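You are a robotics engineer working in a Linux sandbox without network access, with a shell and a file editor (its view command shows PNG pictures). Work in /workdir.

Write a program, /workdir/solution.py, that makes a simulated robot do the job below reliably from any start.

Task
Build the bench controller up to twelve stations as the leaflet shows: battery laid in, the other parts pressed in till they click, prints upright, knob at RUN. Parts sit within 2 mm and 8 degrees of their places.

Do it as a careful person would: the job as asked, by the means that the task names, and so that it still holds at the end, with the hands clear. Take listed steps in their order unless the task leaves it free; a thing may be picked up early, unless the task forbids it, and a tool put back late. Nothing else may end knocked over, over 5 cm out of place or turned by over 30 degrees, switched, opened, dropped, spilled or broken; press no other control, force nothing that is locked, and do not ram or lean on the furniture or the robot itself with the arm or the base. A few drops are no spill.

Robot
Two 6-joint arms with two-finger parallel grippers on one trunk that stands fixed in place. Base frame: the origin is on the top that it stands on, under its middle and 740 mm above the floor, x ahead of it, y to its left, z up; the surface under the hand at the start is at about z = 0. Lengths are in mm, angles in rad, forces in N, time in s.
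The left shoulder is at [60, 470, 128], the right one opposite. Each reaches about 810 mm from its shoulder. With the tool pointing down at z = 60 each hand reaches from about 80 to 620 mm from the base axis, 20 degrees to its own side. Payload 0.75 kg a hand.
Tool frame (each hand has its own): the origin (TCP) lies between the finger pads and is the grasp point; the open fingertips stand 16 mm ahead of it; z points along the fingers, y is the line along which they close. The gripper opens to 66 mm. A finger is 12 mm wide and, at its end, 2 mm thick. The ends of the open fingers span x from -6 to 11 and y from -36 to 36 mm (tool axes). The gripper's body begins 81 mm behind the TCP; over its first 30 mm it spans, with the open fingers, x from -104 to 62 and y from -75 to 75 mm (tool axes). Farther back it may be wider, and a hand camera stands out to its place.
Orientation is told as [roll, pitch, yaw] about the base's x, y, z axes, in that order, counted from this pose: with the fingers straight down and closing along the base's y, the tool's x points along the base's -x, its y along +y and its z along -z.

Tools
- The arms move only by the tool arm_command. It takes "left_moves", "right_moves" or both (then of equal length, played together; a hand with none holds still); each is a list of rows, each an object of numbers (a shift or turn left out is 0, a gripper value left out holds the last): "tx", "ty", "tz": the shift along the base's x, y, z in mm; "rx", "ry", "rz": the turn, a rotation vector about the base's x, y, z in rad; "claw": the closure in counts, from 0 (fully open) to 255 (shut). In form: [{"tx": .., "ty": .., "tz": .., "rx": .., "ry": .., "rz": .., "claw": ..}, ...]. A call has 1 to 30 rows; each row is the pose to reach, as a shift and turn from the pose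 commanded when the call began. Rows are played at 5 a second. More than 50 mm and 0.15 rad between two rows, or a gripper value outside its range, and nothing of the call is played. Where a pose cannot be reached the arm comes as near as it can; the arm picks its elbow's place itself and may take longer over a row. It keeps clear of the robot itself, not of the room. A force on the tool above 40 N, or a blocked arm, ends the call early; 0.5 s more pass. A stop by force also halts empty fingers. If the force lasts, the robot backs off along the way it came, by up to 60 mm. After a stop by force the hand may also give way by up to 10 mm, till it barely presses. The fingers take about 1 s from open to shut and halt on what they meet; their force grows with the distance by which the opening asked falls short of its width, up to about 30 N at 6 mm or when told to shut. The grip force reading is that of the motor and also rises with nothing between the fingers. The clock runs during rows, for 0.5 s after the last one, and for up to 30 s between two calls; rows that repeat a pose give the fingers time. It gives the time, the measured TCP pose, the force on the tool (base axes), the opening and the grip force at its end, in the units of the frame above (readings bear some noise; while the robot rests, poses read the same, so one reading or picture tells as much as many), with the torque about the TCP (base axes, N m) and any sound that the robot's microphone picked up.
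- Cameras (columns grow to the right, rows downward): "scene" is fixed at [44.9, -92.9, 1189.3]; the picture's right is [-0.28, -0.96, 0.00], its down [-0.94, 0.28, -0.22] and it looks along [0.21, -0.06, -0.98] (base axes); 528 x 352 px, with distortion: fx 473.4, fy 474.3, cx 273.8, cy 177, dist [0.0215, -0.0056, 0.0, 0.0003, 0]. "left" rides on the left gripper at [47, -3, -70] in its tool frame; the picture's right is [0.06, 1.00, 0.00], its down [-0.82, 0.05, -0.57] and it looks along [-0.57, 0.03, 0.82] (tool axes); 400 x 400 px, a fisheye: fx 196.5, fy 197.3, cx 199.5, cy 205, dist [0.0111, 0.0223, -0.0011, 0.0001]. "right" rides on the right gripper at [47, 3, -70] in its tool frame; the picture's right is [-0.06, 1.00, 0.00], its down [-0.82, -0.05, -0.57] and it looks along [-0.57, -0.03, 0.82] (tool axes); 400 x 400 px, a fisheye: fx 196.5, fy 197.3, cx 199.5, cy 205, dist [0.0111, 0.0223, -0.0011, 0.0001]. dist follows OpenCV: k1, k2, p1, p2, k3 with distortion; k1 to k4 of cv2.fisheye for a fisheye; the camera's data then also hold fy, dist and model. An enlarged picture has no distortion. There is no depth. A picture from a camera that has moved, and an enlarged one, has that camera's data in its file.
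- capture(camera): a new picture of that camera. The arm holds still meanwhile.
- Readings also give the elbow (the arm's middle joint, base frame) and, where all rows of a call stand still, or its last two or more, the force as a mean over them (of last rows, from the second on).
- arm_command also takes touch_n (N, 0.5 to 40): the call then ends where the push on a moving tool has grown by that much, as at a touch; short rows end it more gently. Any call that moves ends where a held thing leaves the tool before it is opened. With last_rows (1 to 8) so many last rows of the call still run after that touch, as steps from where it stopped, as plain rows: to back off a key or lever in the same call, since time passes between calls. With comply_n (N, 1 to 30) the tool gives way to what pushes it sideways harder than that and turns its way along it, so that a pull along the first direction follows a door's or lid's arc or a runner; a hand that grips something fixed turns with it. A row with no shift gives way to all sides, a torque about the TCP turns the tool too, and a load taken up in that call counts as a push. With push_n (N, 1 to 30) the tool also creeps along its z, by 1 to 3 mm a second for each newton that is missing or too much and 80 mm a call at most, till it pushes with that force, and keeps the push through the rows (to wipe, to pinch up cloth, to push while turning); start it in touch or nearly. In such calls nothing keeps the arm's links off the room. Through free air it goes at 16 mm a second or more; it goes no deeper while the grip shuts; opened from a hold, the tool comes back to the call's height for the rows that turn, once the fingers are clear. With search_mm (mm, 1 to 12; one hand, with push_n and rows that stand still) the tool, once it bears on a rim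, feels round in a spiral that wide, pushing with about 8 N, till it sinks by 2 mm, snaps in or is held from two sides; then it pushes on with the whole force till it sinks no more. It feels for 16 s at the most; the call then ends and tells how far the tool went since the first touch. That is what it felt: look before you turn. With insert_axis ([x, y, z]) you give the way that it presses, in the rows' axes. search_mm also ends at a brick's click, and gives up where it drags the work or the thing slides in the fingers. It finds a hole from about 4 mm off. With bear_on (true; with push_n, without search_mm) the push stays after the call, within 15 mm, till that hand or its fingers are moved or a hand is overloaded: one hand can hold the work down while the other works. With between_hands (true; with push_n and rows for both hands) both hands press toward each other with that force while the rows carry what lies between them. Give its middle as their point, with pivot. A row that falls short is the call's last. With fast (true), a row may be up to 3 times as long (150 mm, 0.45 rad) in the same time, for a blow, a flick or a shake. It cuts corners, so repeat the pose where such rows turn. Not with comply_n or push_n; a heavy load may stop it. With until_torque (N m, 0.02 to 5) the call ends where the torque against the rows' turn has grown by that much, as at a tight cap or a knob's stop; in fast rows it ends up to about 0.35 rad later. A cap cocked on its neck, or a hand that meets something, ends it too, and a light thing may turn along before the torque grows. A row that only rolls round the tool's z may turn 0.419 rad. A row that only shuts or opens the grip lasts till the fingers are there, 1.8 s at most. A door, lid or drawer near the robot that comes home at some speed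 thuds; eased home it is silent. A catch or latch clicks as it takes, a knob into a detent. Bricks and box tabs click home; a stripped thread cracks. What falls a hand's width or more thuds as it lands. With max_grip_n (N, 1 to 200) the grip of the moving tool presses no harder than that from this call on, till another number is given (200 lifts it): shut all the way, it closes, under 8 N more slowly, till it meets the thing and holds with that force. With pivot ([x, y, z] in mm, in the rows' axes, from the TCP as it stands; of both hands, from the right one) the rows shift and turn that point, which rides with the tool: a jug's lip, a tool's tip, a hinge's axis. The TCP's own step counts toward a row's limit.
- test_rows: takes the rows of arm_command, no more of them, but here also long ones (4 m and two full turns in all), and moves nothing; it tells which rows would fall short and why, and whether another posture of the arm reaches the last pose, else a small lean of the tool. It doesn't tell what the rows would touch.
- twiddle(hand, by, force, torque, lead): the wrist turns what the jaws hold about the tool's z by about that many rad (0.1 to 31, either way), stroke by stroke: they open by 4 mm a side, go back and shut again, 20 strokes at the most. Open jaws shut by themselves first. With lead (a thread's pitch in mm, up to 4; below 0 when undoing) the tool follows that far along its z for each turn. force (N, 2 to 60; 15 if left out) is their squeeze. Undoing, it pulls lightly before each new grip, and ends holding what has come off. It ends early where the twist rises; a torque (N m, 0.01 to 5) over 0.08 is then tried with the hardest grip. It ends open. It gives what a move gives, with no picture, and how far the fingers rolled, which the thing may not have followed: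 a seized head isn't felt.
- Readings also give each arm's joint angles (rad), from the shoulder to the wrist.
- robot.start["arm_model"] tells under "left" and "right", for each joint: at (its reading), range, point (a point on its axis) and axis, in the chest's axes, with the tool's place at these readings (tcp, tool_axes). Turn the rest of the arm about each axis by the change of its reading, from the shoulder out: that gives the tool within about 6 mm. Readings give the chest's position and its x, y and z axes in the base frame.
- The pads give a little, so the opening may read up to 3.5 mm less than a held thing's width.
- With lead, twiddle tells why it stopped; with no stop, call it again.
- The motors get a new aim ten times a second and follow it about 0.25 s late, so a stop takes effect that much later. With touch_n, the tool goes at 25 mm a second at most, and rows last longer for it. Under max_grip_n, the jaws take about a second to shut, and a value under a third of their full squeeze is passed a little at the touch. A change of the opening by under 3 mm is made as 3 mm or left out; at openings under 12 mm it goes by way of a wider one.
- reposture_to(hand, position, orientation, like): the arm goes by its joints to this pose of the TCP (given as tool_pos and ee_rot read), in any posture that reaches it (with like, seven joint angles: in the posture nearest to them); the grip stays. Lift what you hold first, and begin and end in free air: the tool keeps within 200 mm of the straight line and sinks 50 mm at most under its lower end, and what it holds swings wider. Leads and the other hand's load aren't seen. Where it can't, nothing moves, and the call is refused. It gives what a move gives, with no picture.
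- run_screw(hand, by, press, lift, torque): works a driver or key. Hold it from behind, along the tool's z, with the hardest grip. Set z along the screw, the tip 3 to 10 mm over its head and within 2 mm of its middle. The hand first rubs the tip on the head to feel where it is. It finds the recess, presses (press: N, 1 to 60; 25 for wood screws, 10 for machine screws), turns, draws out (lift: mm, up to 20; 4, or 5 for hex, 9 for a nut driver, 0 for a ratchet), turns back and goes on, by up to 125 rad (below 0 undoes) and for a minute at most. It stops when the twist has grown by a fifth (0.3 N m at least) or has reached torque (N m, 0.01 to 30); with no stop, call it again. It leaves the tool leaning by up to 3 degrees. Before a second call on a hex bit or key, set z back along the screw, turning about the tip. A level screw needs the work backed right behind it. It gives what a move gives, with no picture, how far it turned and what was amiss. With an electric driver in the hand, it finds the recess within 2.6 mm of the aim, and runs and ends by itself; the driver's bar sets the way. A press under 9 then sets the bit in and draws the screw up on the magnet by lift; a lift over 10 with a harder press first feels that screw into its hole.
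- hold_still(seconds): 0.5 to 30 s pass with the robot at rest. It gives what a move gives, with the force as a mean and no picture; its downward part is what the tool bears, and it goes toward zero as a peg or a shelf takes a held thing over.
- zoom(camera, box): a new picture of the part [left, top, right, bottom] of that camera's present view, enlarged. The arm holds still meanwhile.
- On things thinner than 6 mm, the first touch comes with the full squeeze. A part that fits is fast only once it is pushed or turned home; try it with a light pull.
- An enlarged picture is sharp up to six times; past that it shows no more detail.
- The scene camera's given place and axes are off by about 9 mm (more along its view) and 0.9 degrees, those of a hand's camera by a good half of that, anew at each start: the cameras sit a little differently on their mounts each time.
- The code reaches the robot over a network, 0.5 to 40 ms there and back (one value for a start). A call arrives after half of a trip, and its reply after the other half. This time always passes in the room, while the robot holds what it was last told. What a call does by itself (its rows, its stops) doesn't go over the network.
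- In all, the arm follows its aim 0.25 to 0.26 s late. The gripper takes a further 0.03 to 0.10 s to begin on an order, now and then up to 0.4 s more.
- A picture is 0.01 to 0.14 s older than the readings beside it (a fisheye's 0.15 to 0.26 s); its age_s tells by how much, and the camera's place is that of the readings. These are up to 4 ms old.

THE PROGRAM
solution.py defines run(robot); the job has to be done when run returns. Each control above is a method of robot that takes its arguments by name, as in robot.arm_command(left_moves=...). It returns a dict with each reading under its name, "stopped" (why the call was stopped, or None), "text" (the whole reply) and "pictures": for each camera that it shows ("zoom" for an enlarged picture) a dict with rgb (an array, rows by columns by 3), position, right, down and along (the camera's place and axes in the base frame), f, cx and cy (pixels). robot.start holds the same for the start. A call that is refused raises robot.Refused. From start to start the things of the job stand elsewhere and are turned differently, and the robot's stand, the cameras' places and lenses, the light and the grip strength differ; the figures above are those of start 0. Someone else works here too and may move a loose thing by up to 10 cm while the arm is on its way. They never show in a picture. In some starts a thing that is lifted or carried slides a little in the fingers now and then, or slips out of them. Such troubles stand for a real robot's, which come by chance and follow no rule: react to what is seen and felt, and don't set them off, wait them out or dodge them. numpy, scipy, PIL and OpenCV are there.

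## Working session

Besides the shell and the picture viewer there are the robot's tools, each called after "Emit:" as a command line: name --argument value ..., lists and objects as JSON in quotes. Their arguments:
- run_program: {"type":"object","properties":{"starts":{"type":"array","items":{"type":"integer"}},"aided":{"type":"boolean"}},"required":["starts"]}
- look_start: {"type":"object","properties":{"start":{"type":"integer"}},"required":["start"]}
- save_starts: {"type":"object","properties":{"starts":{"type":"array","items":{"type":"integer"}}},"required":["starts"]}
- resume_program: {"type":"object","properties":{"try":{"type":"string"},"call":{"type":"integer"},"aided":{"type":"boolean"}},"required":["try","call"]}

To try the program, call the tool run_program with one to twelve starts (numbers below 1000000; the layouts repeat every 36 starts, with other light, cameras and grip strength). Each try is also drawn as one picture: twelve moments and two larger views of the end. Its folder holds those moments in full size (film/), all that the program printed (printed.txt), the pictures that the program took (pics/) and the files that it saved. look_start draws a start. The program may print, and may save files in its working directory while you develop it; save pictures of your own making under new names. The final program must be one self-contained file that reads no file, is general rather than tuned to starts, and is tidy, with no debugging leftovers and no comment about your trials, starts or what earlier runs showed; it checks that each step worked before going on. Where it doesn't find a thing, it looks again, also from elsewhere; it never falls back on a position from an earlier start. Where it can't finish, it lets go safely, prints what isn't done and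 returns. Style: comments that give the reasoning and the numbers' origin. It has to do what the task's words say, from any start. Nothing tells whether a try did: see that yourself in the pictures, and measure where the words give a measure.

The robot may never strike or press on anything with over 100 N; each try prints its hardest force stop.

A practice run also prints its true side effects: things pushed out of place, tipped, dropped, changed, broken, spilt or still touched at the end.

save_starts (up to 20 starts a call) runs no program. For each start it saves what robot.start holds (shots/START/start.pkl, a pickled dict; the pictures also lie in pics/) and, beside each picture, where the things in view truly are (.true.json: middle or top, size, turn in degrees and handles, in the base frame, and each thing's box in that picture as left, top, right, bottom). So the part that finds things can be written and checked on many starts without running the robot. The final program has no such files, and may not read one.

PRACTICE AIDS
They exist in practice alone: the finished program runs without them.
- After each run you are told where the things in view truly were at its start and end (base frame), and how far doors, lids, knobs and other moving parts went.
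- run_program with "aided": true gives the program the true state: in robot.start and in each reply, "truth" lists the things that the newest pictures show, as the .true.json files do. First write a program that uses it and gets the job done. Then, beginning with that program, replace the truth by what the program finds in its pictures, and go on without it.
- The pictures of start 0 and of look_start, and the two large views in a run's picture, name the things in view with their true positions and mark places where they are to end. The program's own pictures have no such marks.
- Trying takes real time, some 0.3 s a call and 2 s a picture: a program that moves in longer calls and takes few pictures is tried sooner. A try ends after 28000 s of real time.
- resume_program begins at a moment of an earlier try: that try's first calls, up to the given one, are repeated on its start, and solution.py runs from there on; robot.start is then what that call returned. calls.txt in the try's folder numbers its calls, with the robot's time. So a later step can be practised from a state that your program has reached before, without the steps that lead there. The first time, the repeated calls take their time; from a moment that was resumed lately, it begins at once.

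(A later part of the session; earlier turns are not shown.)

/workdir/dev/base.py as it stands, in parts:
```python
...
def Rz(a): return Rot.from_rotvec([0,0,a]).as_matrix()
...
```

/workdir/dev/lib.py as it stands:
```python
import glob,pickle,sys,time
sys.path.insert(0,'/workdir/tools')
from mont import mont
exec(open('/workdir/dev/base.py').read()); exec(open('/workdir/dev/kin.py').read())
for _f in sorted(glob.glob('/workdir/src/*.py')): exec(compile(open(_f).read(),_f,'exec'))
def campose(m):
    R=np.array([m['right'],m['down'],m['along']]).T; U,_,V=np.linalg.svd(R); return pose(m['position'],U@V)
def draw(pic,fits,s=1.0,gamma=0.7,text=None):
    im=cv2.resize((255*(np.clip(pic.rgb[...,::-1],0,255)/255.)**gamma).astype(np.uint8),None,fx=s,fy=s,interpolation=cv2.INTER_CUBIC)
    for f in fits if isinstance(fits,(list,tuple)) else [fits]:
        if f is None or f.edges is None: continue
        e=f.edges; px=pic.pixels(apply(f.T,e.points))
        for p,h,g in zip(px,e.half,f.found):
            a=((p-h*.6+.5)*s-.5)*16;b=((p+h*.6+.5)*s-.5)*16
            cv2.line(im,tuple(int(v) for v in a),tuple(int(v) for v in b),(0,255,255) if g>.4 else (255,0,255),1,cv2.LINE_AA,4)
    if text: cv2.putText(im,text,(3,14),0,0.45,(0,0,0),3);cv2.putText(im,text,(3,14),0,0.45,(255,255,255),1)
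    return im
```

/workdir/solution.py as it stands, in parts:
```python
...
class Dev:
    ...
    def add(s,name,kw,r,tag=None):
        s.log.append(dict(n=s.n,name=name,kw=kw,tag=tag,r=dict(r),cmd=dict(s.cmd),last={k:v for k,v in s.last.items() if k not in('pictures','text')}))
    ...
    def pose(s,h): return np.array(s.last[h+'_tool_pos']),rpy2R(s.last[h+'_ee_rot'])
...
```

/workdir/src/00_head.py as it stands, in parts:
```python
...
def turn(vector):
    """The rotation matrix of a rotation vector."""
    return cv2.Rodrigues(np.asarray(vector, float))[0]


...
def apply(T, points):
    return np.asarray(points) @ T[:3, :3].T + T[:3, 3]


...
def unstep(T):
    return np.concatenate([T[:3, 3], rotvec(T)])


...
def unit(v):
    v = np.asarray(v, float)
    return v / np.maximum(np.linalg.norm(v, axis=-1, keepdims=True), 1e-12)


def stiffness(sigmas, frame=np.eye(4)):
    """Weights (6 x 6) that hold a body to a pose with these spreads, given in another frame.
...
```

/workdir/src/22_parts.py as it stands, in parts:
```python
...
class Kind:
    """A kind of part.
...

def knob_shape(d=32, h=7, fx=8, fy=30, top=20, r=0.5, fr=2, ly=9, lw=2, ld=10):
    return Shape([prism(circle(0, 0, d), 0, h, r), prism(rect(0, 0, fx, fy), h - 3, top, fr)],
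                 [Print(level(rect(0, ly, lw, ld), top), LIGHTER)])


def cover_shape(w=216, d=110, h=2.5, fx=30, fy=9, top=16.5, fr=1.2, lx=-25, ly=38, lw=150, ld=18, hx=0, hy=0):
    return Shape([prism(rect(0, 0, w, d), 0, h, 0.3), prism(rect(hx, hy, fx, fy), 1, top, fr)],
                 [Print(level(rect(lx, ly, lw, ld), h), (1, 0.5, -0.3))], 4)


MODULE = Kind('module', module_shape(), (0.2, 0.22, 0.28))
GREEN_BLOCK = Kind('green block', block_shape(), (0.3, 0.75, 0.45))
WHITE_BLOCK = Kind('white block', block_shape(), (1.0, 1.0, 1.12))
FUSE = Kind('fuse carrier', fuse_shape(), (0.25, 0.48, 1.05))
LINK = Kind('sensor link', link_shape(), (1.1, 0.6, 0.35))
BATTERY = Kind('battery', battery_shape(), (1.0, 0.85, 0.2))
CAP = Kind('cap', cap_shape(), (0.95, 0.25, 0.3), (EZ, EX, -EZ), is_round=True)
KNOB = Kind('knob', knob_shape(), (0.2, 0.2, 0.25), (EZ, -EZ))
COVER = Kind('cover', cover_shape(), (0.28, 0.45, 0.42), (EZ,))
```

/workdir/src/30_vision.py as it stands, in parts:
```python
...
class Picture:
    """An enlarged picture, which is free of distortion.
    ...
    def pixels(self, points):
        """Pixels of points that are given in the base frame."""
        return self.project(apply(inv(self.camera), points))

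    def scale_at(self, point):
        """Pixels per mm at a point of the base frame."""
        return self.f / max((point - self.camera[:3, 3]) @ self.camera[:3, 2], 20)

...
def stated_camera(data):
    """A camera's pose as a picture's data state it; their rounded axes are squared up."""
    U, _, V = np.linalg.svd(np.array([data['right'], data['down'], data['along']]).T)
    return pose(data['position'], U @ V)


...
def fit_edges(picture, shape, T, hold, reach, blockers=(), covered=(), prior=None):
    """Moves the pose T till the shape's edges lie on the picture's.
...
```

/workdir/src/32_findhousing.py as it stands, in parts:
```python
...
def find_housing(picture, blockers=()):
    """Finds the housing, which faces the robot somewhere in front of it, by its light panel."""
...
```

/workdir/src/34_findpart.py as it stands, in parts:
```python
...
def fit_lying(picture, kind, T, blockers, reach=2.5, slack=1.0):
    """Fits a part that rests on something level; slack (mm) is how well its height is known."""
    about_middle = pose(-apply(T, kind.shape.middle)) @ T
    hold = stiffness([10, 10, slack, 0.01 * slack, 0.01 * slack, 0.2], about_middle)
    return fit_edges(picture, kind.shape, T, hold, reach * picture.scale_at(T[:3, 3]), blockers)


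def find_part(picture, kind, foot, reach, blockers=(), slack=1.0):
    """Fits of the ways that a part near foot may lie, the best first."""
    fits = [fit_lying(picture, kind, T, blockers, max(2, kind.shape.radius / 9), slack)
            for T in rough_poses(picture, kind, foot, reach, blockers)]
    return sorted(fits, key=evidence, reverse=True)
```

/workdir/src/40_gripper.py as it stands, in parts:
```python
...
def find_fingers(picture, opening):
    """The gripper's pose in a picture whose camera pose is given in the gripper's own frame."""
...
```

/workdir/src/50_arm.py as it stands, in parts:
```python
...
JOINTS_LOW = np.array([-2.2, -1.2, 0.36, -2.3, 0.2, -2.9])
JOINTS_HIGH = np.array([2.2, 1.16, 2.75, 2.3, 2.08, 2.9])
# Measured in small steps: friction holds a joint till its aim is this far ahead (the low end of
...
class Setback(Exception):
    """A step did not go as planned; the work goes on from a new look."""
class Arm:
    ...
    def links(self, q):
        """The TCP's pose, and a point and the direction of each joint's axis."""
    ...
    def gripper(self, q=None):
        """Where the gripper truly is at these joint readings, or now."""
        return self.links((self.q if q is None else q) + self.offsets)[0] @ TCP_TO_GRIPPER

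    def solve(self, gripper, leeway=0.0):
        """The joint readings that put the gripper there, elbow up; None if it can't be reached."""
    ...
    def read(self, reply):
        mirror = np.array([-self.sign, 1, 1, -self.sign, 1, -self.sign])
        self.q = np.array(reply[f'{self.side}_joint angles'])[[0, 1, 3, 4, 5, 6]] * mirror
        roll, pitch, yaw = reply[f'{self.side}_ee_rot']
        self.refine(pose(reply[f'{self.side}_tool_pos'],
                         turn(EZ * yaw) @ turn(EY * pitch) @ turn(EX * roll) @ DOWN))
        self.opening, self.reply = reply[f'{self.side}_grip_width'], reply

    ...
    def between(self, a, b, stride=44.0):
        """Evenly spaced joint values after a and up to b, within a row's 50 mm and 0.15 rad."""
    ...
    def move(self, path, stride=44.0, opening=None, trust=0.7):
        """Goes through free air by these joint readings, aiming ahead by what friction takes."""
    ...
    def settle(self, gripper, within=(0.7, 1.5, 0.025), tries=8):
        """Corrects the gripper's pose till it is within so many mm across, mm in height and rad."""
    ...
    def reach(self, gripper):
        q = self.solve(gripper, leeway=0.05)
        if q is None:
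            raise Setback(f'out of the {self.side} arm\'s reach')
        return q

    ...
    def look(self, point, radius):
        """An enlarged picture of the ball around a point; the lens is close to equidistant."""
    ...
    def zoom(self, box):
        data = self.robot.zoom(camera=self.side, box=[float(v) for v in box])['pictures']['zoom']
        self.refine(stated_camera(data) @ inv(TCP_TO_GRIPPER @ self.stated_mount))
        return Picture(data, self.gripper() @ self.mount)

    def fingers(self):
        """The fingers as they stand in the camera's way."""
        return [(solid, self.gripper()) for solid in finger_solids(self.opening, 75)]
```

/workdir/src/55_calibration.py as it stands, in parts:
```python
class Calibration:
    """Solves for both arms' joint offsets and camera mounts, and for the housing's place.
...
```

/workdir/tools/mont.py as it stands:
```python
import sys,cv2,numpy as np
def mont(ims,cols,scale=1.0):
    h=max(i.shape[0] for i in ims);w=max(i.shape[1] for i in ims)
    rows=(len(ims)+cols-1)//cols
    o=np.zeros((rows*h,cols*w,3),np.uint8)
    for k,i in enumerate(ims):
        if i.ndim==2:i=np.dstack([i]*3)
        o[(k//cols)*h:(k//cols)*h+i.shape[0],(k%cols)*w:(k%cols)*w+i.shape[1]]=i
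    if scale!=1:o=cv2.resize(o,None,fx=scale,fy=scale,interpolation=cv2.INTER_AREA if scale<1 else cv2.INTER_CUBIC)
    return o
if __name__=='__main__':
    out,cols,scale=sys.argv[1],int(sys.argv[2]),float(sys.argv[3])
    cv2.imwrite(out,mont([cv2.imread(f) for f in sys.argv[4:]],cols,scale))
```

```bash
cd /workdir && sed -i 's/JOINTS_HIGH = np.array(\[2.2, 1.16, 2.75/JOINTS_HIGH = np.array([2.2, 1.16, 2.9/' src/50_arm.py && cat > src/45_room.py <<'EOF'
# ---------------------------------------------------------------------------------------------
# Keeping clear: the hand is a cloud of points and all else is boxes.
# ---------------------------------------------------------------------------------------------

def box_points(low, high, spacing):
    """A grid of points on a box's faces."""
    axes = [np.linspace(a, b, math.ceil((b - a) / spacing) + 1) for a, b in zip(low, high)]
    grid = np.array(list(itertools.product(*axes)))
    return grid[((grid == low) | (grid == high)).any(1)]


# The gripper's body within its stated bounds, as the other hand's camera shows it: the rail, the
# camera, the bracket opposite, and the motors up to the wrist.
BODY_POINTS = np.vstack([box_points(low, high, 26) for low, high in [
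    ((-26, -75, -123), (24, 75, -97)), ((35, -18, -108), (59, 18, -86)),
    ((-107, -44, -152), (-55, 44, -110)), ((-45, -38, -250), (33, 38, -150))]])
# One shut finger's four long edges; it tapers over its last 54 mm, and its carriage is 58 mm wide.
FINGER_POINTS = np.array([
    (x, y, -back) for back in (0, 3, 6, 10, 14, 19, 25, 32, 42, 54, 68, 84)
    for x in ((5.1 + 0.215 * back, 0, -5.1 - 0.337 * back) if back < 60 else (29, 0, -29))
    for y in (0.096 * back, 1.5 + 0.437 * min(back, 54))])


def finger_points(opening):
    one = FINGER_POINTS + EY * opening / 2
    return np.vstack([one, one * [1, -1, 1]])


def box(T, corners, padding=0.0):
    """An obstacle: the box around corners that are given in the frame T, padded all round."""
    low, high = np.min(corners, 0), np.max(corners, 0)
    return inv(T @ pose((low + high) / 2)), (high - low) / 2, padding


class Room:
    """The obstacles at one moment; the bench itself is the plane z = 0."""

    def __init__(self, boxes):
        self.frames, self.halves, self.paddings = map(np.array, zip(*boxes))

    def distances(self, points, which=slice(None)):
        frames = self.frames[which]
        out = np.abs(frames[:, :3, :3] @ points.T + frames[:, :3, 3:]) - self.halves[which, :, None]
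        return (np.sqrt((np.maximum(out, 0) ** 2).sum(1)) + np.minimum(out.max(1), 0)
                - self.paddings[which, None])

    def clearance(self, points):
        """The least distance of the points from the boxes, told up to 30 mm."""
        middle = points.mean(0, keepdims=True)
        near = self.distances(middle)[:, 0] < np.linalg.norm(points - middle, axis=1).max() + 30
        return self.distances(points, near).min(initial=30)

    def in_sight(self, eye, point, short=22.0):
        """Whether nothing stands between the eye and so many mm short of the point."""
        return self.clearance(np.linspace(eye, point + unit(eye - point) * short, 60)) > 3


EOF
cat > src/60_bench.py <<'EOF'
class Bench:
    """The two arms, what is known of the things around them, and moving and looking among these."""

    def __init__(self, robot):
        self.robot = robot
        self.arms = [Arm(robot, 'left'), Arm(robot, 'right')]
        self.calibration, self.leaflet, self.parts = None, None, []

    @property
    def housing(self):
        return self.calibration.housing

    def room(self, without=None):
        mast = self.robot.start['pictures']['scene']['position'] - EZ * 100
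        boxes = [box(pose(), [(0, 0, -50), (0, 0, 0)], 62), box(pose(), [(0, 0, 0), (0, 0, 110)], 40),
                 box(pose(EZ * 100, turn(np.cross(EZ, unit(mast)))), [(0, 0, 0), (0, 0, 600)], 40)]
        for arm in self.arms:
            foot = pose(arm.shoulder * [1, 1, 0])
            boxes += [box(foot @ pose(R=turn(EZ * k * 45 * DEG)), [(-102, -42, 0), (102, 42, 20)]) for k in range(4)]
            boxes += [box(foot, [(0, 0, 0), (0, 0, 90)], 80)]
        if self.calibration:
            boxes += [box(self.housing, solid.corners) for solid in HOUSING.screens]
            boxes += [box(self.housing, [(-170, -122, 0), (170, 122, 18)])]
            boxes += [box(self.housing @ pose((0, 210, 0), turn(EX * -0.2)), [(-260, 0, 0), (260, 100, 320)])]
        for part in self.parts:
            if part is not without:
                boxes += [box(part.T, solid.corners) for solid in part.kind.shape.solids]
        return Room(boxes)

    def is_clear(self, arm, q, room, load=(), margin=15.0):
        """Whether the hand, its load (points in its frame) and the forearm keep this margin."""
        points = apply(arm.gripper(q), np.vstack([BODY_POINTS, finger_points(FULL_OPENING)[::2], *load]))
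        _, joints, _ = arm.links(q)
        return (min(room.clearance(points), points[:, 2].min()) > margin
                and room.distances(np.linspace(joints[2], joints[3], 8)).min() > 35 + margin)

    def route(self, arm, goal, room, load=()):
        """The lowest of some ways to the goal that is clear; None if none is."""
        def lifted(q, angle):  # the shoulder swings back while the forearm keeps its slope
            return np.clip(q + angle * np.array([0, -1, 0.3, 0, 0, 0]), JOINTS_LOW, JOINTS_HIGH)

        def drawn_in(q):
            return np.r_[q[0], PARKED[1:5], q[5]]

        start = arm.q
        ways = [[]] + [[lifted(start, a), lifted((start + goal) / 2, b), lifted(goal, c)]
                       for a, b, c in [(0.05, 0.12, 0.05), (0.25, 0.2, 0.05), (0.05, 0.2, 0.25),
                                       (0.25, 0.3, 0.25), (0.5, 0.55, 0.5)]]
        ways.append([lifted(start, 0.3), drawn_in(start), drawn_in(goal), lifted(goal, 0.3)])
        for way in ways:
            stops = [start, *way, goal]
            qs = [q for a, b in zip(stops, stops[1:]) for q in arm.between(a, b, 25)]
            # The ends are given, and may be nearer to things than the way between them.
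            if all(self.is_clear(arm, q, room, load, min(18, 2 + 6 * min(i + 1, len(qs) - 1 - i)))
                   for i, q in enumerate(qs[:-1])):
                return stops[1:]
        return None

    def travel(self, arm, goal, room=None, load=(), opening=None):
        for other in self.arms:
            if other is not arm and np.abs(other.q - PARKED)[:3].max() > 0.1:
                self.park(other)
        way = self.route(arm, goal, room or self.room(), load)
        if way is None:
            raise Setback(f'no clear way for the {arm.side} arm')
        arm.move(way, opening=opening)

    def park(self, arm):
        arm.move(self.route(arm, PARKED, self.room()) or [np.r_[arm.q[0], PARKED[1:]], PARKED], opening=FULL_OPENING)

    def viewpoints(self, arm, point, distance, leans=(0, 20, 40), without=None):
        """Joint readings at which the tool points at a place from that far, and the camera sees it."""
        room, options = self.room(without), []
        for lean, bearing, roll in itertools.product(leans, range(0, 360, 45), range(0, 360, 45)):
            if lean or not bearing:
                R = turn(turn(EZ * bearing * DEG) @ EX * lean * DEG) @ turn(EZ * roll * DEG) @ DOWN
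                q = arm.solve(pose(point - R[:, 2] * distance, R))
                if q is not None:
                    options.append((effort(arm.q, q) + 0.02 * abs(lean - leans[0]), q))
        for _, q in sorted(options, key=lambda option: option[0]):
            if self.is_clear(arm, q, room, margin=25) and room.in_sight((arm.gripper(q) @ arm.mount)[:3, 3], point):
                yield q

    def sight_housing(self, arm, point, radius, reach=3.0, blockers=(), covered=()):
        """Looks at the housing around a point and adds that to the calibration, if it shows well."""
        picture, blockers = arm.look(point, radius), [*arm.fingers(), *blockers]
        hold, scale = stiffness([20] * 3 + [0.1] * 3), picture.scale_at(point)
        T = self.housing
        if reach > 5:
            T = fit_edges(picture, HOUSING_OUTLINE, T, hold, reach * scale, blockers).T
        fit = fit_edges(picture, HOUSING, T, hold, 2.5 * scale, blockers, covered)
        if fit.support < 0.7 and reach > 5:
            fit = fit_edges(picture, HOUSING, find_housing(picture, blockers).T, hold, 3, blockers)
        note('housing', arm, picture, fit)
        if fit.support < 0.7 or fit.count < 120:
            return False
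        self.calibration.add(arm, picture, fit)
        return True

    def sight_fingers(self, arm):
        picture = arm.zoom((100, 130, 300, 330))
        picture.camera = arm.mount
        fit = find_fingers(picture, arm.opening)
        note('fingers', arm, picture, fit)
        if fit.support > 0.8:
            self.calibration.add(arm, picture, fit, of_fingers=True)
        return fit.support > 0.8

    def calibrate(self):
        # The hand that is further over on its own side goes first, out of the other's way.
        for arm in sorted(self.arms, key=lambda arm: -arm.sign * arm.gripper()[1, 3]):
            self.park(arm)
        data = self.robot.capture(camera='scene')['pictures']['scene']
        picture = Picture(data, stated_camera(data))
        fit = find_housing(picture)
        note('scene', None, picture, fit)
        self.calibration = Calibration(self.arms, fit.T)
        for arm in self.arms:
            found = 0
            for roll in (0, 1, -1, 2, -2):
                self.travel(arm, arm.reach(pose((330, 470 * arm.sign, 110), turn(EZ * roll) @ DOWN)))
                found += self.sight_fingers(arm)
                if found == 2:
                    break
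            seen = []
            for u, v, distance, lean in [(0, 0, 220, 0), (0, 0, 150, 25), (-60, -60, 100, 0), (40, 40, 110, 35),
                                         (60, -60, 100, 20), (-80, 40, 120, 40), (0, -40, 90, 0), (0, 0, 130, 30)]:
                point = apply(self.housing, (u, v, RIM_Z))
                options = list(itertools.islice(self.viewpoints(arm, point, distance, (lean, lean + 20)), 40))
                if not options:
                    continue
                q = max(options, key=lambda q: min([np.linalg.norm(q - s) for s in seen], default=0) - 0.2 * effort(arm.q, q))
                self.travel(arm, q)
                if self.sight_housing(arm, point, 0.75 * (distance + 90), reach=30 if len(seen) < 2 else 8):
                    seen.append(q)


def effort(a, b):
    """Roughly the seconds that a move between two sets of joint values takes."""
    return np.linalg.norm((a - b) * [2.2, 2.2, 2, 1.4, 1.4, 1.4])


PARKED = np.array([0, -0.5, 1.9, 0, 1.74, 0])  # the tool points down at about (280, +-470, 260)


EOF
cat > dev/harness.py <<'EOF'
# ---- development harness (not part of the final program) ----
import pickle, time, traceback
np.set_printoptions(precision=1, suppress=True, linewidth=200)
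LOG = []
STATE = dict(n=0, truth={}, clock=0)
def note(what, arm=None, picture=None, fit=None, **more):
    e = dict(what=what, n=STATE['n'], clock=STATE['clock'], **more)
    if arm is not None: e.update(side=arm.side, q=arm.q.copy(), G=arm.gripper(), opening=arm.opening)
    if picture is not None:
        e.update(jpg=cv2.imencode('.jpg', picture.rgb.astype(np.uint8)[..., ::-1], [1, 97])[1], f=picture.f, c=picture.centre, camera=picture.camera, bench=picture.bench)
    if fit is not None:
        e.update(T=fit.T, support=fit.support, count=fit.count)
        if fit.edges is not None: e.update(px=picture.pixels(apply(fit.T, fit.edges.points)).astype('f4'), half=fit.edges.half.astype('f4'), found=fit.found.astype('f4'))
    LOG.append(e)
def trace(*a):
    with open('trace.txt', 'a') as f: print('%4d %6.1f' % (STATE['n'], STATE['clock']), *a, file=f)
def extra(r): return [l for l in r['text'].split('\n') if not l.startswith(('clock', 'left_', 'right_', 'chest', 'left joints', 'right joints'))]
class Spy:
    def __init__(s, robot): s._r = robot; s.start = robot.start; s.Refused = robot.Refused; s._t(robot.start)
    def _t(s, r):
        if r.get('truth'): LOG.append(dict(what='truth', n=STATE['n'], truth=r['truth'])); STATE['last_truth'] = r['truth']
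    def __getattr__(s, name):
        def call(**kw):
            STATE['n'] += 1
            r = getattr(s._r, name)(**kw); s._t(r)
            if 'clock' in r:
                STATE['clock'] = r['clock']
                LOG.append(dict(what='call', n=STATE['n'], name=name, kw=kw, r={k: v for k, v in r.items() if k not in ('pictures', 'truth')}))
                if extra(r): trace('   >', *extra(r))
            return r
        return call
def run(robot):
    t = time.process_time()
    try: main(Spy(robot))
    except Exception: print(traceback.format_exc()[-900:]); trace(traceback.format_exc())
    finally:
        pickle.dump(LOG, open('log.pkl', 'wb')); trace('cpu', time.process_time() - t)
EOF
cat > dev/e6.py <<'EOF'
def main(robot):
    b = Bench(robot); b.calibrate()
    truth = {(t['name'], tuple(t['centre'])) for e in LOG if e['what'] == 'truth' for t in e['truth']}
    trace(b.calibration.x * ([1e3] * 6 + [1] * 3 + [1e3] * 9 + [1] * 3 + [1e3] * 3 + [1] * 3 + [1e3] * 3), b.housing[:3, 3])
    L, R = b.arms
    todo = [(R, 'knob', (303, -502), 70), (R, 'cover', (414, -451), 180), (R, 'coverh', (414, -451), 70), (R, 'white', (359, -596), 60), (R, 'green', (218, -355), 70),
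            (R, 'battery', (522, -191), 130), (R, 'leaflet', (560, -150), 330), (R, 'pole', (70, -30), 260), (R, 'base', (190, -470), 200), (L, 'module', (429, 219), 70), (L, 'module', (371, 93), 70), (L, 'fuse', (584, 285), 60), (L, 'link', (244, 51), 80), (L, 'cap', (158, 250), 60)]
    for arm, name, xy, dist in todo:
        p = np.array([*xy, 10.]); seen = []
        opts = list(b.viewpoints(arm, p, dist, (0, 20, 40)))
        eye = lambda q: unit((arm.gripper(q) @ arm.mount)[:3, 3] - p)
        trace(name, len(opts))
        for k in range(min(len(opts), 3 if name in ('pole', 'base') else 5)):
            q = max(opts, key=lambda q: min([np.linalg.norm(eye(q) - s) for s in seen], default=0) - 0.04 * effort(arm.q, q)); seen.append(eye(q))
            try: b.travel(arm, q)
            except Setback as e: trace(e); continue
            G = arm.gripper(q); n = STATE['n']; e0 = gap(arm.gripper(), G)[:3]
            ok = arm.settle(G); trace('  settle', ok, STATE['n'] - n, e0, gap(arm.gripper(), G)[:3])
            if name == 'leaflet': pic = arm.look(p + [80, 0, 100], 400)
            else: pic = arm.look(p, 50 if dist < 150 else 170)
            note('part', arm, pic, name=name, xy=xy)
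    for arm in (L, R):
        for u, v in ((-70, -100), (135, -100), (135, 0), (-70, 0), (88, 58), (-110, -60), (-110, 66)):
            p = apply(b.housing, (u, v, 85))
            for q in itertools.islice(b.viewpoints(arm, p, 50), 0, 9, 8):
                b.travel(arm, q); b.sight_housing(arm, p, 110); note('hclose', arm, arm.look(p - EZ * 8, 40), uv=(u, v))
    trace(b.calibration.x * ([1e3] * 6 + [1] * 3 + [1e3] * 9 + [1] * 3 + [1e3] * 3 + [1] * 3 + [1e3] * 3), b.housing[:3, 3])
    for arm, q, seen, w in b.calibration.sightings:
        if q is not None: trace(arm.side, unstep(inv(arm.gripper(q)) @ b.housing @ inv(seen) @ inv(arm.mount)) * [1, 1, 1, 1e3, 1e3, 1e3])
        else: trace(arm.side, 'fingers', unstep(arm.mount @ seen) * [1, 1, 1, 1e3, 1e3, 1e3])
    for e in LOG:
        if e['what'] in ('part', 'hclose'):
            a = L if e['side'] == 'left' else R; e['camera'] = a.gripper(e['q']) @ a.mount; e['G'] = a.gripper(e['q'])
    note('end', H=b.housing)
EOF
cat >> dev/lib.py <<'EOF'
def load(run): return pickle.load(open(glob.glob(f'/workdir/runs/{run}/log.pkl')[0],'rb'))
def pic_of(e): return Picture(dict(rgb=cv2.imdecode(e['jpg'],1)[...,::-1],f=e['f'],cx=e['c'][0],cy=e['c'][1]),e['camera'],e['bench'])
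def show(e,s=0.75,text=None,edges=True):
    im=draw(pic_of(e),[],s,text=text or f"{e['n']} {e['what']} {e.get('side','')[:1]} {e.get('support',0):.2f} {e.get('count',0)}")
    for p,h,g in zip(e.get('px',[]) if edges else [],e.get('half',[]),e.get('found',[])):
        a=((p-h*.6+.5)*s-.5)*16;b=((p+h*.6+.5)*s-.5)*16
        if np.abs(a).max()<1e5: cv2.line(im,tuple(int(v) for v in a),tuple(int(v) for v in b),(0,255,255) if g>.4 else (255,0,255),1,cv2.LINE_AA,4)
    return im
def note(*a,**k): pass
def trace(*a): print(*a)
EOF
cat src/*.py dev/harness.py dev/e6.py > solution.py; python -c "
import solution"
```

```text
(no output)
```

Emit:
run_program --starts '[36]' --aided true

```text
start 36: the program ran to its end; ended at 566 s after 500 calls; force stops 0; side effects: none; picture: runs/010_start36/film.png
truly, at the start (base frame, mm): backup battery middle [522.0, -191.0, 9.0], turned -12.0 degrees; two-station module middle [182.0, 2.0, 11.0], turned 135.0 degrees; two-station module middle [306.0, 117.0, 11.0], turned 97.0 degrees; two-station module middle [570.0, 199.0, 11.0], turned -128.0 degrees; two-station module middle [371.0, 93.0, 11.0], turned -124.0 degrees; two-station module middle [429.0, 219.0, 11.0], turned -104.0 degrees; two-station module middle [519.0, 34.0, 11.0], turned -1.0 degrees; green terminal block middle [230.0, -494.0, 10.0], turned 84.0 degrees; green terminal block middle [184.0, -268.0, 10.0], turned 93.0 degrees; green terminal block middle [513.0, -273.0, 10.0], turned 52.0 degrees; green terminal block middle [586.0, -382.0, 10.0], turned 22.0 degrees; green terminal block middle [218.0, -355.0, 10.0], turned -134.0 degrees; green terminal block middle [187.0, -502.0, 10.0], turned -5.0 degrees; white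 terminal block middle [358.0, -596.0, 10.0], turned -158.0 degrees; blue fuse carrier middle [584.0, 285.0, 8.0], turned -52.0 degrees; orange sensor link middle [244.0, 51.0, 9.0], turned -88.0 degrees
truly, at the end (base frame, mm): backup battery middle [522.0, -191.0, 9.0], turned -12.0 degrees; two-station module middle [182.0, 2.0, 11.0], turned 135.0 degrees; two-station module middle [306.0, 117.0, 11.0], turned 97.0 degrees; two-station module middle [570.0, 199.0, 11.0], turned -128.0 degrees; two-station module middle [371.0, 93.0, 11.0], turned -124.0 degrees; two-station module middle [429.0, 219.0, 11.0], turned -104.0 degrees; two-station module middle [519.0, 34.0, 11.0], turned -1.0 degrees; green terminal block middle [248.0, -437.0, 10.0], turned 82.0 degrees; green terminal block middle [184.0, -268.0, 10.0], turned 93.0 degrees; green terminal block middle [513.0, -273.0, 10.0], turned 52.0 degrees; green terminal block middle [586.0, -382.0, 10.0], turned 22.0 degrees; green terminal block middle [218.0, -355.0, 10.0], turned -134.0 degrees; green terminal block middle [187.0, -502.0, 10.0], turned -5.0 degrees; blue fuse carrier middle [584.0, 285.0, 8.0], turned -52.0 degrees; orange sensor link middle [244.0, 51.0, 9.0], turned -88.0 degrees; red blanking cap middle [159.0, 250.0, 9.0], turned -47.0 degrees
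```

```bash
cd /workdir; cat runs/010_start36/printed.txt; grep -v settle runs/010_start36/trace.txt | cut -c1-220; grep settle runs/010_start36/trace.txt | cut -c12- | awk '{printf "%s%s ", $3, ($2=="True"?"":"!")}'; echo; grep settle runs/010_start36/trace.txt | cut -c20- | head -20; cat > dev/t.py <<'EOF'
exec(open('dev/lib.py').read())
L=load('010*')
cv2.imwrite('tmp/m.png',mont([show(e,0.42,e.get('name')) for e in L if e['what'] in('part',)],11))
EOF
python dev/t.py
```

```text
  52   92.8 [ 33.6  -8.    5.8 -33.4  41.9  -4.3   3.3  -0.8  -3.8  11.6   2.8   0.9  27.5   3.8  -3.  -38.5 -44.6 -41.8   4.8  -0.9   5.2  -3.   -0.6  -3.  -10.  -12.1   0.1  -0.2   0.7  28.4] [ 359.3 -146.3    0.1]
  52   92.8 knob 107
  76  122.5 cover 103
 101  150.3 coverh 96
 133  184.5 white 122
 165  223.1 green 59
 174  231.9    > right hand out of reach, approached as far as the arm can: row 8 (row 8: the arm would meet the robot's body; short by 6.0 mm and 0.157 rad)
 195  253.9 battery 26
 219  278.4 leaflet 37
 252  312.9 pole 54
 261  325.1    > right hand out of reach, approached as far as the arm can: row 4 (row 4: the arm would meet the robot's body; short by 9.0 mm and 0.07 rad)
 262  325.8    > right hand out of reach, approached as far as the arm can: row 1 (row 1: the arm would meet the robot's body; short by 16.0 mm and 0.105 rad)
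 263  326.6    > right hand out of reach, approached as far as the arm can: row 1 (row 1: the arm would meet the robot's body; short by 12.0 mm and 0.087 rad)
 264  327.3    > right hand out of reach, approached as far as the arm can: row 1 (row 1: the arm would meet the robot's body; short by 12.0 mm and 0.087 rad)
 265  328.1    > right hand out of reach, approached as far as the arm can: row 1 (row 1: the arm would meet the robot's body; short by 13.0 mm and 0.087 rad)
 266  328.8    > right hand out of reach, approached as far as the arm can: row 1 (row 1: the arm would meet the robot's body; short by 14.0 mm and 0.087 rad)
 267  329.5    > right hand out of reach, approached as far as the arm can: row 1 (row 1: the arm would meet the robot's body; short by 12.0 mm and 0.087 rad)
 268  330.3    > right hand out of reach, approached as far as the arm can: row 1 (row 1: the arm would meet the robot's body; short by 15.0 mm and 0.087 rad)
 269  331.0    > right hand out of reach, approached as far as the arm can: row 1 (row 1: the arm would meet the robot's body; short by 13.0 mm and 0.087 rad)
 277  336.9 base 102
 292  355.1 module 106
 320  388.2 module 78
 347  416.8 fuse 63
 379  451.3 link 62
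 404  483.2 cap 100
 500  566.1 [ 33.4 -11.7  10.6 -37.4  42.5   3.2   3.4  -0.6  -4.3   9.4  -1.4  -0.7  33.4   6.1  -6.1 -39.8 -42.4 -31.3   4.9  -0.8   5.   -1.8  -0.2  -3.5 -12.1 -12.8   0.5   0.7   3.6  24.9] [ 358.7 -144.2    0.5]
 500  566.1 left fingers [-0.1 -0.3 -0.8  3.8 10.7  0.8]
 500  566.1 left fingers [-0.1 -0.3 -0.8  3.9 11.3  0.7]
 500  566.1 left [-1.5  1.2 -1.6 -5.8  0.3 -1.6]
 500  566.1 left [ 0.3 -0.6 -0.  -2.4 -0.6 -7.7]
 500  566.1 left [ 0.5  0.9  0.4  0.1 -8.  -8.4]
 500  566.1 left [ 1.8 -0.3  0.4 -2.3  7.9 -2.3]
 500  566.1 left [-1.  -1.8 -0.5  0.1  2.9  5.9]
 500  566.1 right fingers [0.1 0.2 0.2 0.4 5.  1.1]
 500  566.1 right fingers [0.1 0.2 0.2 1.1 7.  0.8]
 500  566.1 right [ -1.7  -1.6   0.7 -13.    7.4  -3.6]
 500  566.1 right [-0.4  1.2 -0.   3.4 -0.7 -0. ]
 500  566.1 right [ 0.3 -0.4  0.6 -2.8  1.4  9.4]
 500  566.1 right [-1.3 -1.9  0.7 11.3 -2.  -3.6]
 500  566.1 right [-1.2 -1.1  1.2  4.5  5.1  1.9]
 500  566.1 right [ 2.1 -0.7  0.2  1.4  4.9 -3.7]
 500  566.1 right [-0.8 -0.8  0.3  1.  -8.1 -5.8]
 500  566.1 right [ 0.1  0.2 -0.2 -9.5  3.2 -5.1]
 500  566.1 left [ 0.2  0.6 -1.4 -2.6  0.2  0.8]
 500  566.1 left [ 0.3 -0.4  0.1  1.8  0.5  3.4]
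 500  566.1 left [-1.   0.1  1.   0.6 -9.1 -1.8]
 500  566.1 left [ 0.3  0.5  0.5  2.1 -1.6  8.4]
 500  566.1 left [ -2.2  -0.   -0.5   6.1 -14.   -1. ]
 500  566.1 left [-0.3  1.1 -1.3 -1.1  5.8 -0.2]
 500  566.1 left [ 0.8 -1.3  0.1  5.9  4.  -3.1]
 500  566.1 left [ 0.3 -0.6  0.2 10.7  1.2 -5.5]
 500  566.1 right [ 0.9 -0.7 -0.6 -1.8 -1.3 -3.9]
 500  566.1 right [-0.2  0.4  0.4 -2.7  2.7  4.3]
 500  566.1 right [ 0.5  0.8  0.1 13.8  3.8  3.5]
 500  566.1 right [ 0.6  0.6 -0.5 -1.  -2.1 -1. ]
 500  566.1 right [-0.3 -0.   0.2  2.5 -0.   0.7]
 500  566.1 right [-1.5 -1.  -0.3  0.9 -2.6  1.7]
 500  566.1 right [-0.4 -0.4 -0.8 -6.2  1.2 -7. ]
 500  566.1 right [ 2.1  0.2  0.8  0.6  5.9 -0.8]
 500  566.1 right [-0.2 -0.4 -0.2  2.8 -1.  -3.5]
 500  566.1 right [ 0.1  1.1 -0.   1.4 -3.8 -0.7]
 500  566.1 right [ 0.1  0.4 -0.3  1.7 -3.1  1.7]
 500  566.1 cpu 7.169985677
2 2 6 1 2 2 4 8! 1 0 1 8! 2 6 4 6 2 3 6 2 6 4 1 3 5 6 0 1 7 0 2 8! 7 2 3 5 8! 5 2 5 2 2 8! 3 2 1 2 4 6 2 3 3 8! 3 2 5 2 4 3 4 1 8! 2 3 3 1 
e True 2 [-1.3 -0.8  0.6] [-0.   0.6 -1.4]
e True 2 [-0.4  0.   5.3] [-0.3  0.5 -0.8]
e True 6 [ 0.9  0.7 -4.1] [ 0.1  0.3 -0.1]
e True 1 [-0.2 -1.3  3. ] [ 0.6 -0.3  1.2]
e True 2 [-1.  -0.3 -0.2] [-0.1 -0.5 -0.1]
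e True 2 [ 1.3 -0.7  2.7] [-0.1 -0.6 -0.7]
e True 4 [0.  4.8 1.7] [-0.1 -0.3 -0.6]
e False 8 [ 0.9 -2.4 -6.4] [ 0.3 -0.5  2.5]
e True 1 [ 0.9 -0.5  1.5] [0.2 0.1 0.5]
e True 0 [-0.1 -0.6 -1. ] [-0.1 -0.6 -1. ]
e True 1 [-1.5  1.6 -0.2] [-0.1  0.1 -1.3]
e False 8 [ 0.6 -1.3  1.9] [-0.2 -0.2 -1.8]
e True 2 [-1.4  0.7  3.1] [-0.  -0.5  1. ]
e True 6 [-0.5  1.2 -1.4] [0.5 0.  0.8]
e True 4 [-0.3  0.7 -7.9] [-0.3  0.5 -1.3]
e True 6 [ 0.2 -1.6  0.8] [-0.1 -0.1  0.8]
e True 2 [-1.   1.   1.9] [0.3 0.3 1.1]
e True 3 [-0.3 -0.8 -1.9] [ 0.   0.1 -0.8]
e True 6 [ 0.8  0.4 -0.6] [ 0.4 -0.3 -0.1]
e True 2 [ 1.5 -0.5  1.2] [ 0.2 -0.5  0.5]
```

View /workdir/tmp/m.png

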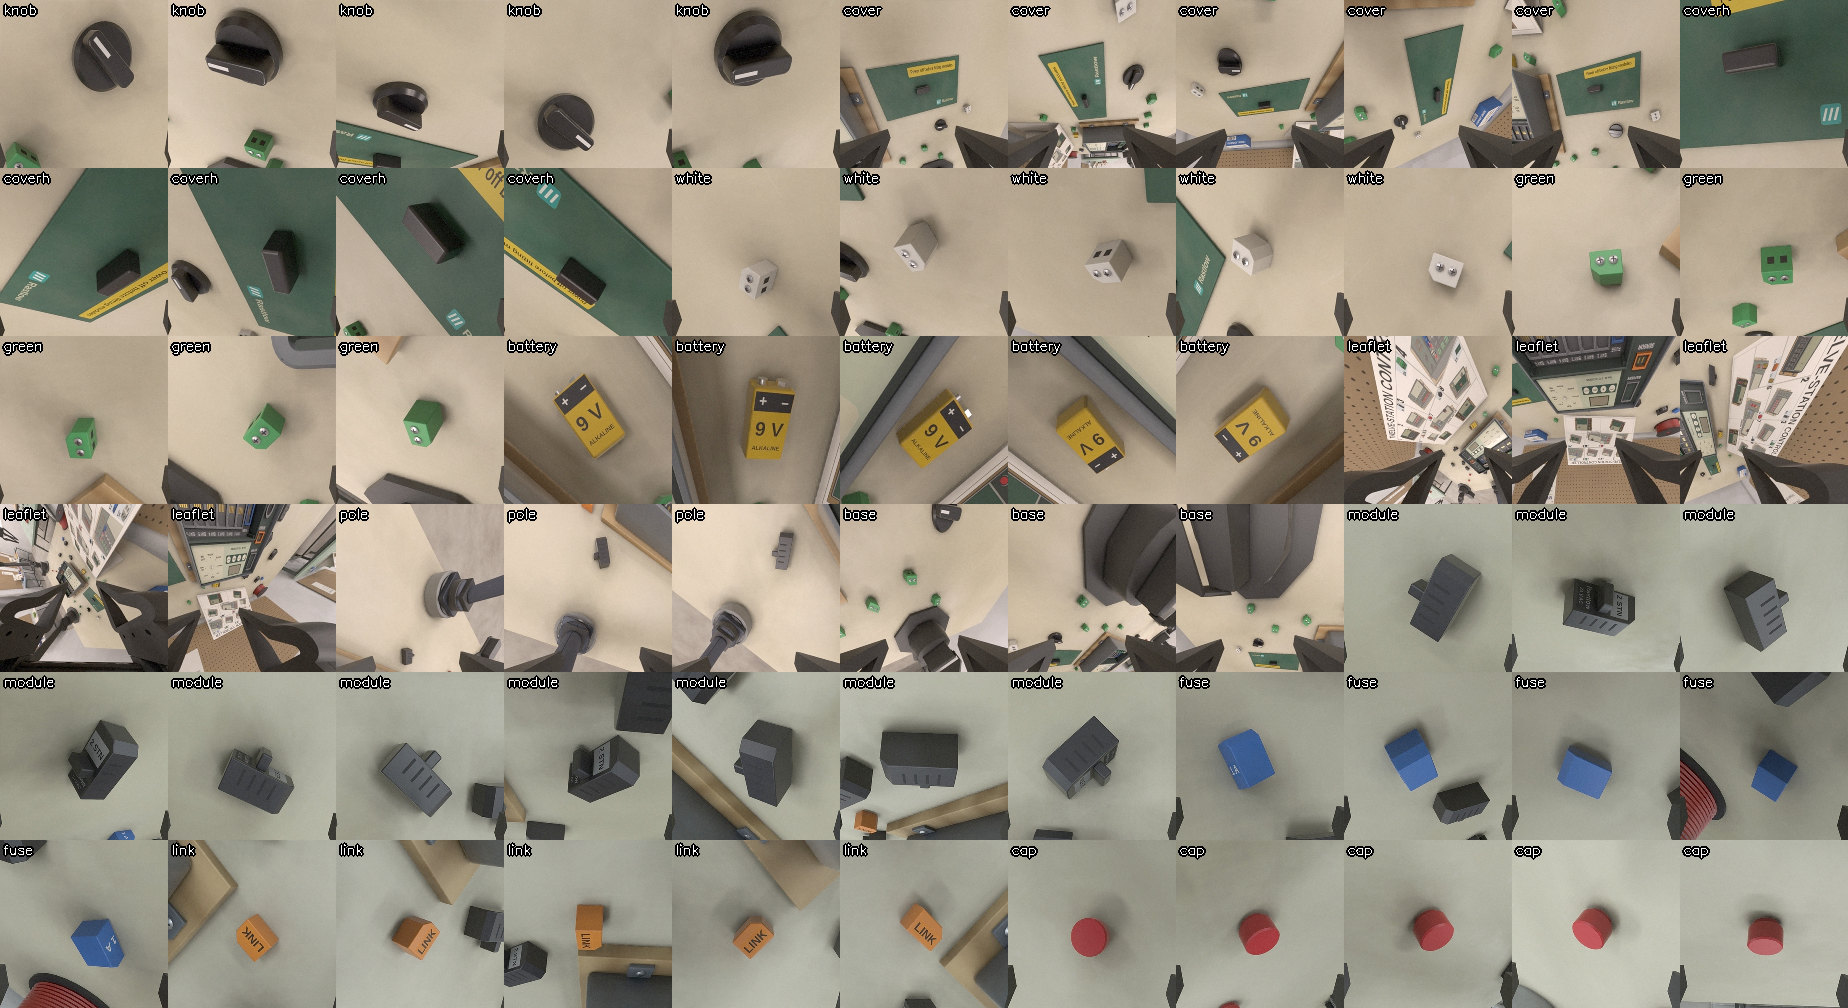

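```bash
cd /workdir && cat > dev/dims.py <<'EOF'
exec(open('dev/lib.py').read())
import inspect
L=load('010*')
K=dict(white=(WHITE_BLOCK,block_shape),knob=(KNOB,knob_shape),green=(GREEN_BLOCK,block_shape),cover=(COVER,cover_shape),cap=(CAP,cap_shape),module=(MODULE,module_shape),fuse=(FUSE,fuse_shape),link=(LINK,link_shape),battery=(BATTERY,battery_shape))
def views(name):
    k=K[name][0];out=[]
    for xy in {e['xy'] for e in L if e.get('name')==name and e['what']=='part'}:
        P=[pic_of(e) for e in L if e['what']=='part' and e['xy']==xy]
        for p in P: p.bench=np.percentile(p.rgb.reshape(-1,3),70,0)
        C=[f.T for p in P[:5] for f in find_part(p,k,np.array([*xy,0.]),35,slack=2)[:3]]
        S=[[fit_lying(p,k,T,(),3,2) for p in P] for T in C]
        best=max(S,key=lambda F:sum(map(evidence,F)));print(name,xy,apply(best[0].T,k.shape.middle),best[0].T[2,:3])
        out+=[[p,f.T] for p,f in zip(P,best)]
    return out
def level_T(k,T):
    r=max(k.rests,key=lambda r:r[2,:3]@T[2,:3]);M=T[:3,:3]@r[:3,:3].T
    return pose(apply(T,k.shape.middle)*[1,1,0],Rz(math.atan2(M[1,0],M[0,0])))@r
def fitdims(name,V,keys,init={},steps=(1.0,0.5,0.2)):
    k0,fn=K[name];P={n:p.default for n,p in inspect.signature(fn).parameters.items()};P.update(init)
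    def score(P,reach,upd=False):
        k=Kind(name,fn(**P),k0.colour);s=0;F=[]
        for v in V:
            p=v[0];T=v[1];hold=stiffness([10,10,.3,.005,.005,.2],pose(-apply(T,k.shape.middle))@T)
            f=fit_edges(p,k.shape,T,hold,reach,prior=level_T(k,T));F.append(f);s+=f.support
            if upd: v[1]=f.T
        return s/len(V),F
    for st in steps:
        score(P,8,True)
        for n in keys:
            c=[(score({**P,n:P[n]+j*st},4 if st>.3 else 2)[0],P[n]+j*st) for j in ((-3,-2,-1,0,1,2,3) if st>=1 else (-2,-1,0,1,2)) if P[n]+j*st>0 or n in('sy','y0','lx','hx','hy')]
            P[n]=round(max(c)[1],2);score(P,4,True)
    s,F=score(P,3);print(name,'%.2f'%s,P,'z',np.array([f.T[2,3] for f in F]),flush=True)
    return [draw(v[0],f,1)[60:340,60:340] for v,f in zip(V,F)]
if __name__=='__main__':
    jobs=dict(knob=('d h fx fy top r fr ly lw ld',{}),module=('h cut fx fy top r fr ly lw ld pitch vw vh vz',{}),green=('cut h r sx sy sd hx hz hw hh',{}),cap=('d z h r sd',{}),fuse=('cut h r',{}),link=('cut h r',{}),battery=('w y1 h r by bw bd',{}),cover=('w d h fx fy top hx hy fr lx ly lw ld',{}))
    for n in sys.argv[1:]:
        ims=fitdims(n,views(n),jobs[n][0].split(),jobs[n][1],(1,1,.5,.2) if n in('knob','cover') else (1,.4,.2));pickle.dump(ims,open(f'tmp/dim_{n}.pkl','wb'))
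EOF
sed -i 's/def knob_shape(d=32, h=7, fx=8, fy=30, top=20, r=0.5, fr=2, ly=9, lw=2, ld=10)/def knob_shape(d=38, h=8, fx=9, fy=36, top=22, r=0.5, fr=2, ly=10, lw=2.4, ld=12)/; s/lx=-25, ly=38, lw=150, ld=18/lx=36, ly=40, lw=128, ld=16/' src/22_parts.py
export OMP_NUM_THREADS=1; (python dev/dims.py knob cover fuse link > tmp/o1 2>&1 &  python dev/dims.py module green cap battery > tmp/o2 2>&1; wait); cat tmp/o1 tmp/o2
python - <<'EOF'
exec(open('dev/lib.py').read())
ims=[]
for n in 'knob cover module green cap battery fuse link'.split():
    v=pickle.load(open(f'tmp/dim_{n}.pkl','rb'));ims+=v[:3] if len(v)==5 else v[::2]
cv2.imwrite('tmp/m.png',mont(ims,7))
EOF
```

```text
knob (303, -502) [ 327.92 -495.77   14.15] [-0.02  0.05  1.  ]
knob 0.61 {'d': 40.9, 'h': 9.1, 'fx': 9.1, 'fy': 36.9, 'top': 21.1, 'r': 4.1, 'fr': 3.5, 'ly': 14.8, 'lw': 2.3, 'ld': 6.0} z [ 0.01 -0.07 -0.    0.03  0.07]
cover (414, -451) [ 434.93 -443.88    5.22] [-0.    0.02  1.  ]
cover 0.86 {'w': 215.2, 'd': 109.5, 'h': 0.3, 'fx': 31.7, 'fy': 6.7, 'top': 19.8, 'fr': 3.4, 'lx': 37.0, 'ly': 39.4, 'lw': 125.2, 'ld': 17.4, 'hx': -1.0, 'hy': 0.0} z [-0.06 -0.42 -0.53  0.39  0.31  0.22  2.    0.05 -0.29  0.55]
fuse (584, 285) [576.53 294.8   10.58] [1.   0.   0.02]
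fuse 0.70 {'cut': 4.2, 'h': 21.5, 'r': 0.5, 'w': 16, 'd': 30} z [8.44 8.43 7.87 8.14 9.35]
link (244, 51) [244.    55.83   9.2 ] [-0.  0.  1.]
link 0.81 {'cut': 5.0, 'h': 18.0, 'r': 0.5, 'w': 22, 'd': 16} z [ 0.05 -0.13  0.1  -0.12 -0.27]
module (371, 93) [371.49 104.86   5.7 ] [-0.01  0.04 -1.  ]
module (429, 219) [423.83 225.02  14.53] [ 1.    0.04 -0.01]
module 0.50 {'cut': 5.3, 'h': 22.4, 'fx': 14.2, 'fy': 7.6, 'top': 29.0, 'r': 0.8, 'fr': 1.4, 'ly': 9.4, 'lw': 15.0, 'ld': 12.8, 'pitch': 7.4, 'vw': 1.8, 'vh': 6.6, 'vz': 11.6} z [28.89 28.88 29.26 29.04 29.02 11.34 10.8  10.63 10.94 11.15]
green (218, -355) [ 223.64 -352.05    7.78] [0.02 0.02 1.  ]
green 0.68 {'cut': 5.2, 'h': 19.0, 'r': 0.5, 'sx': 4.0, 'sy': -1.0, 'sd': 5.4, 'hx': 4.2, 'hz': 10.6, 'hw': 3.6, 'hh': 5.2, 'w': 20, 'd': 16} z [-0.07  0.25 -0.23 -0.17 -0.16]
cap (158, 250) [153.16 250.9    8.13] [0. 0. 1.]
cap 0.84 {'d': 24.0, 'z': 3.8, 'h': 17.4, 'r': 2.3, 'sd': 15.0} z [ 0.   -0.01 -0.02 -0.02 -0.01]
battery (522, -191) [ 526.05 -183.29    3.05] [-0.01 -0.01 -1.  ]
battery 0.74 {'w': 26.0, 'y0': -24, 'y1': 21.0, 'h': 16.0, 'r': 1.5, 'by': 19.2, 'bw': 28.2, 'bd': 13.2} z [16.04 16.31 15.81 15.88 15.6 ]
```

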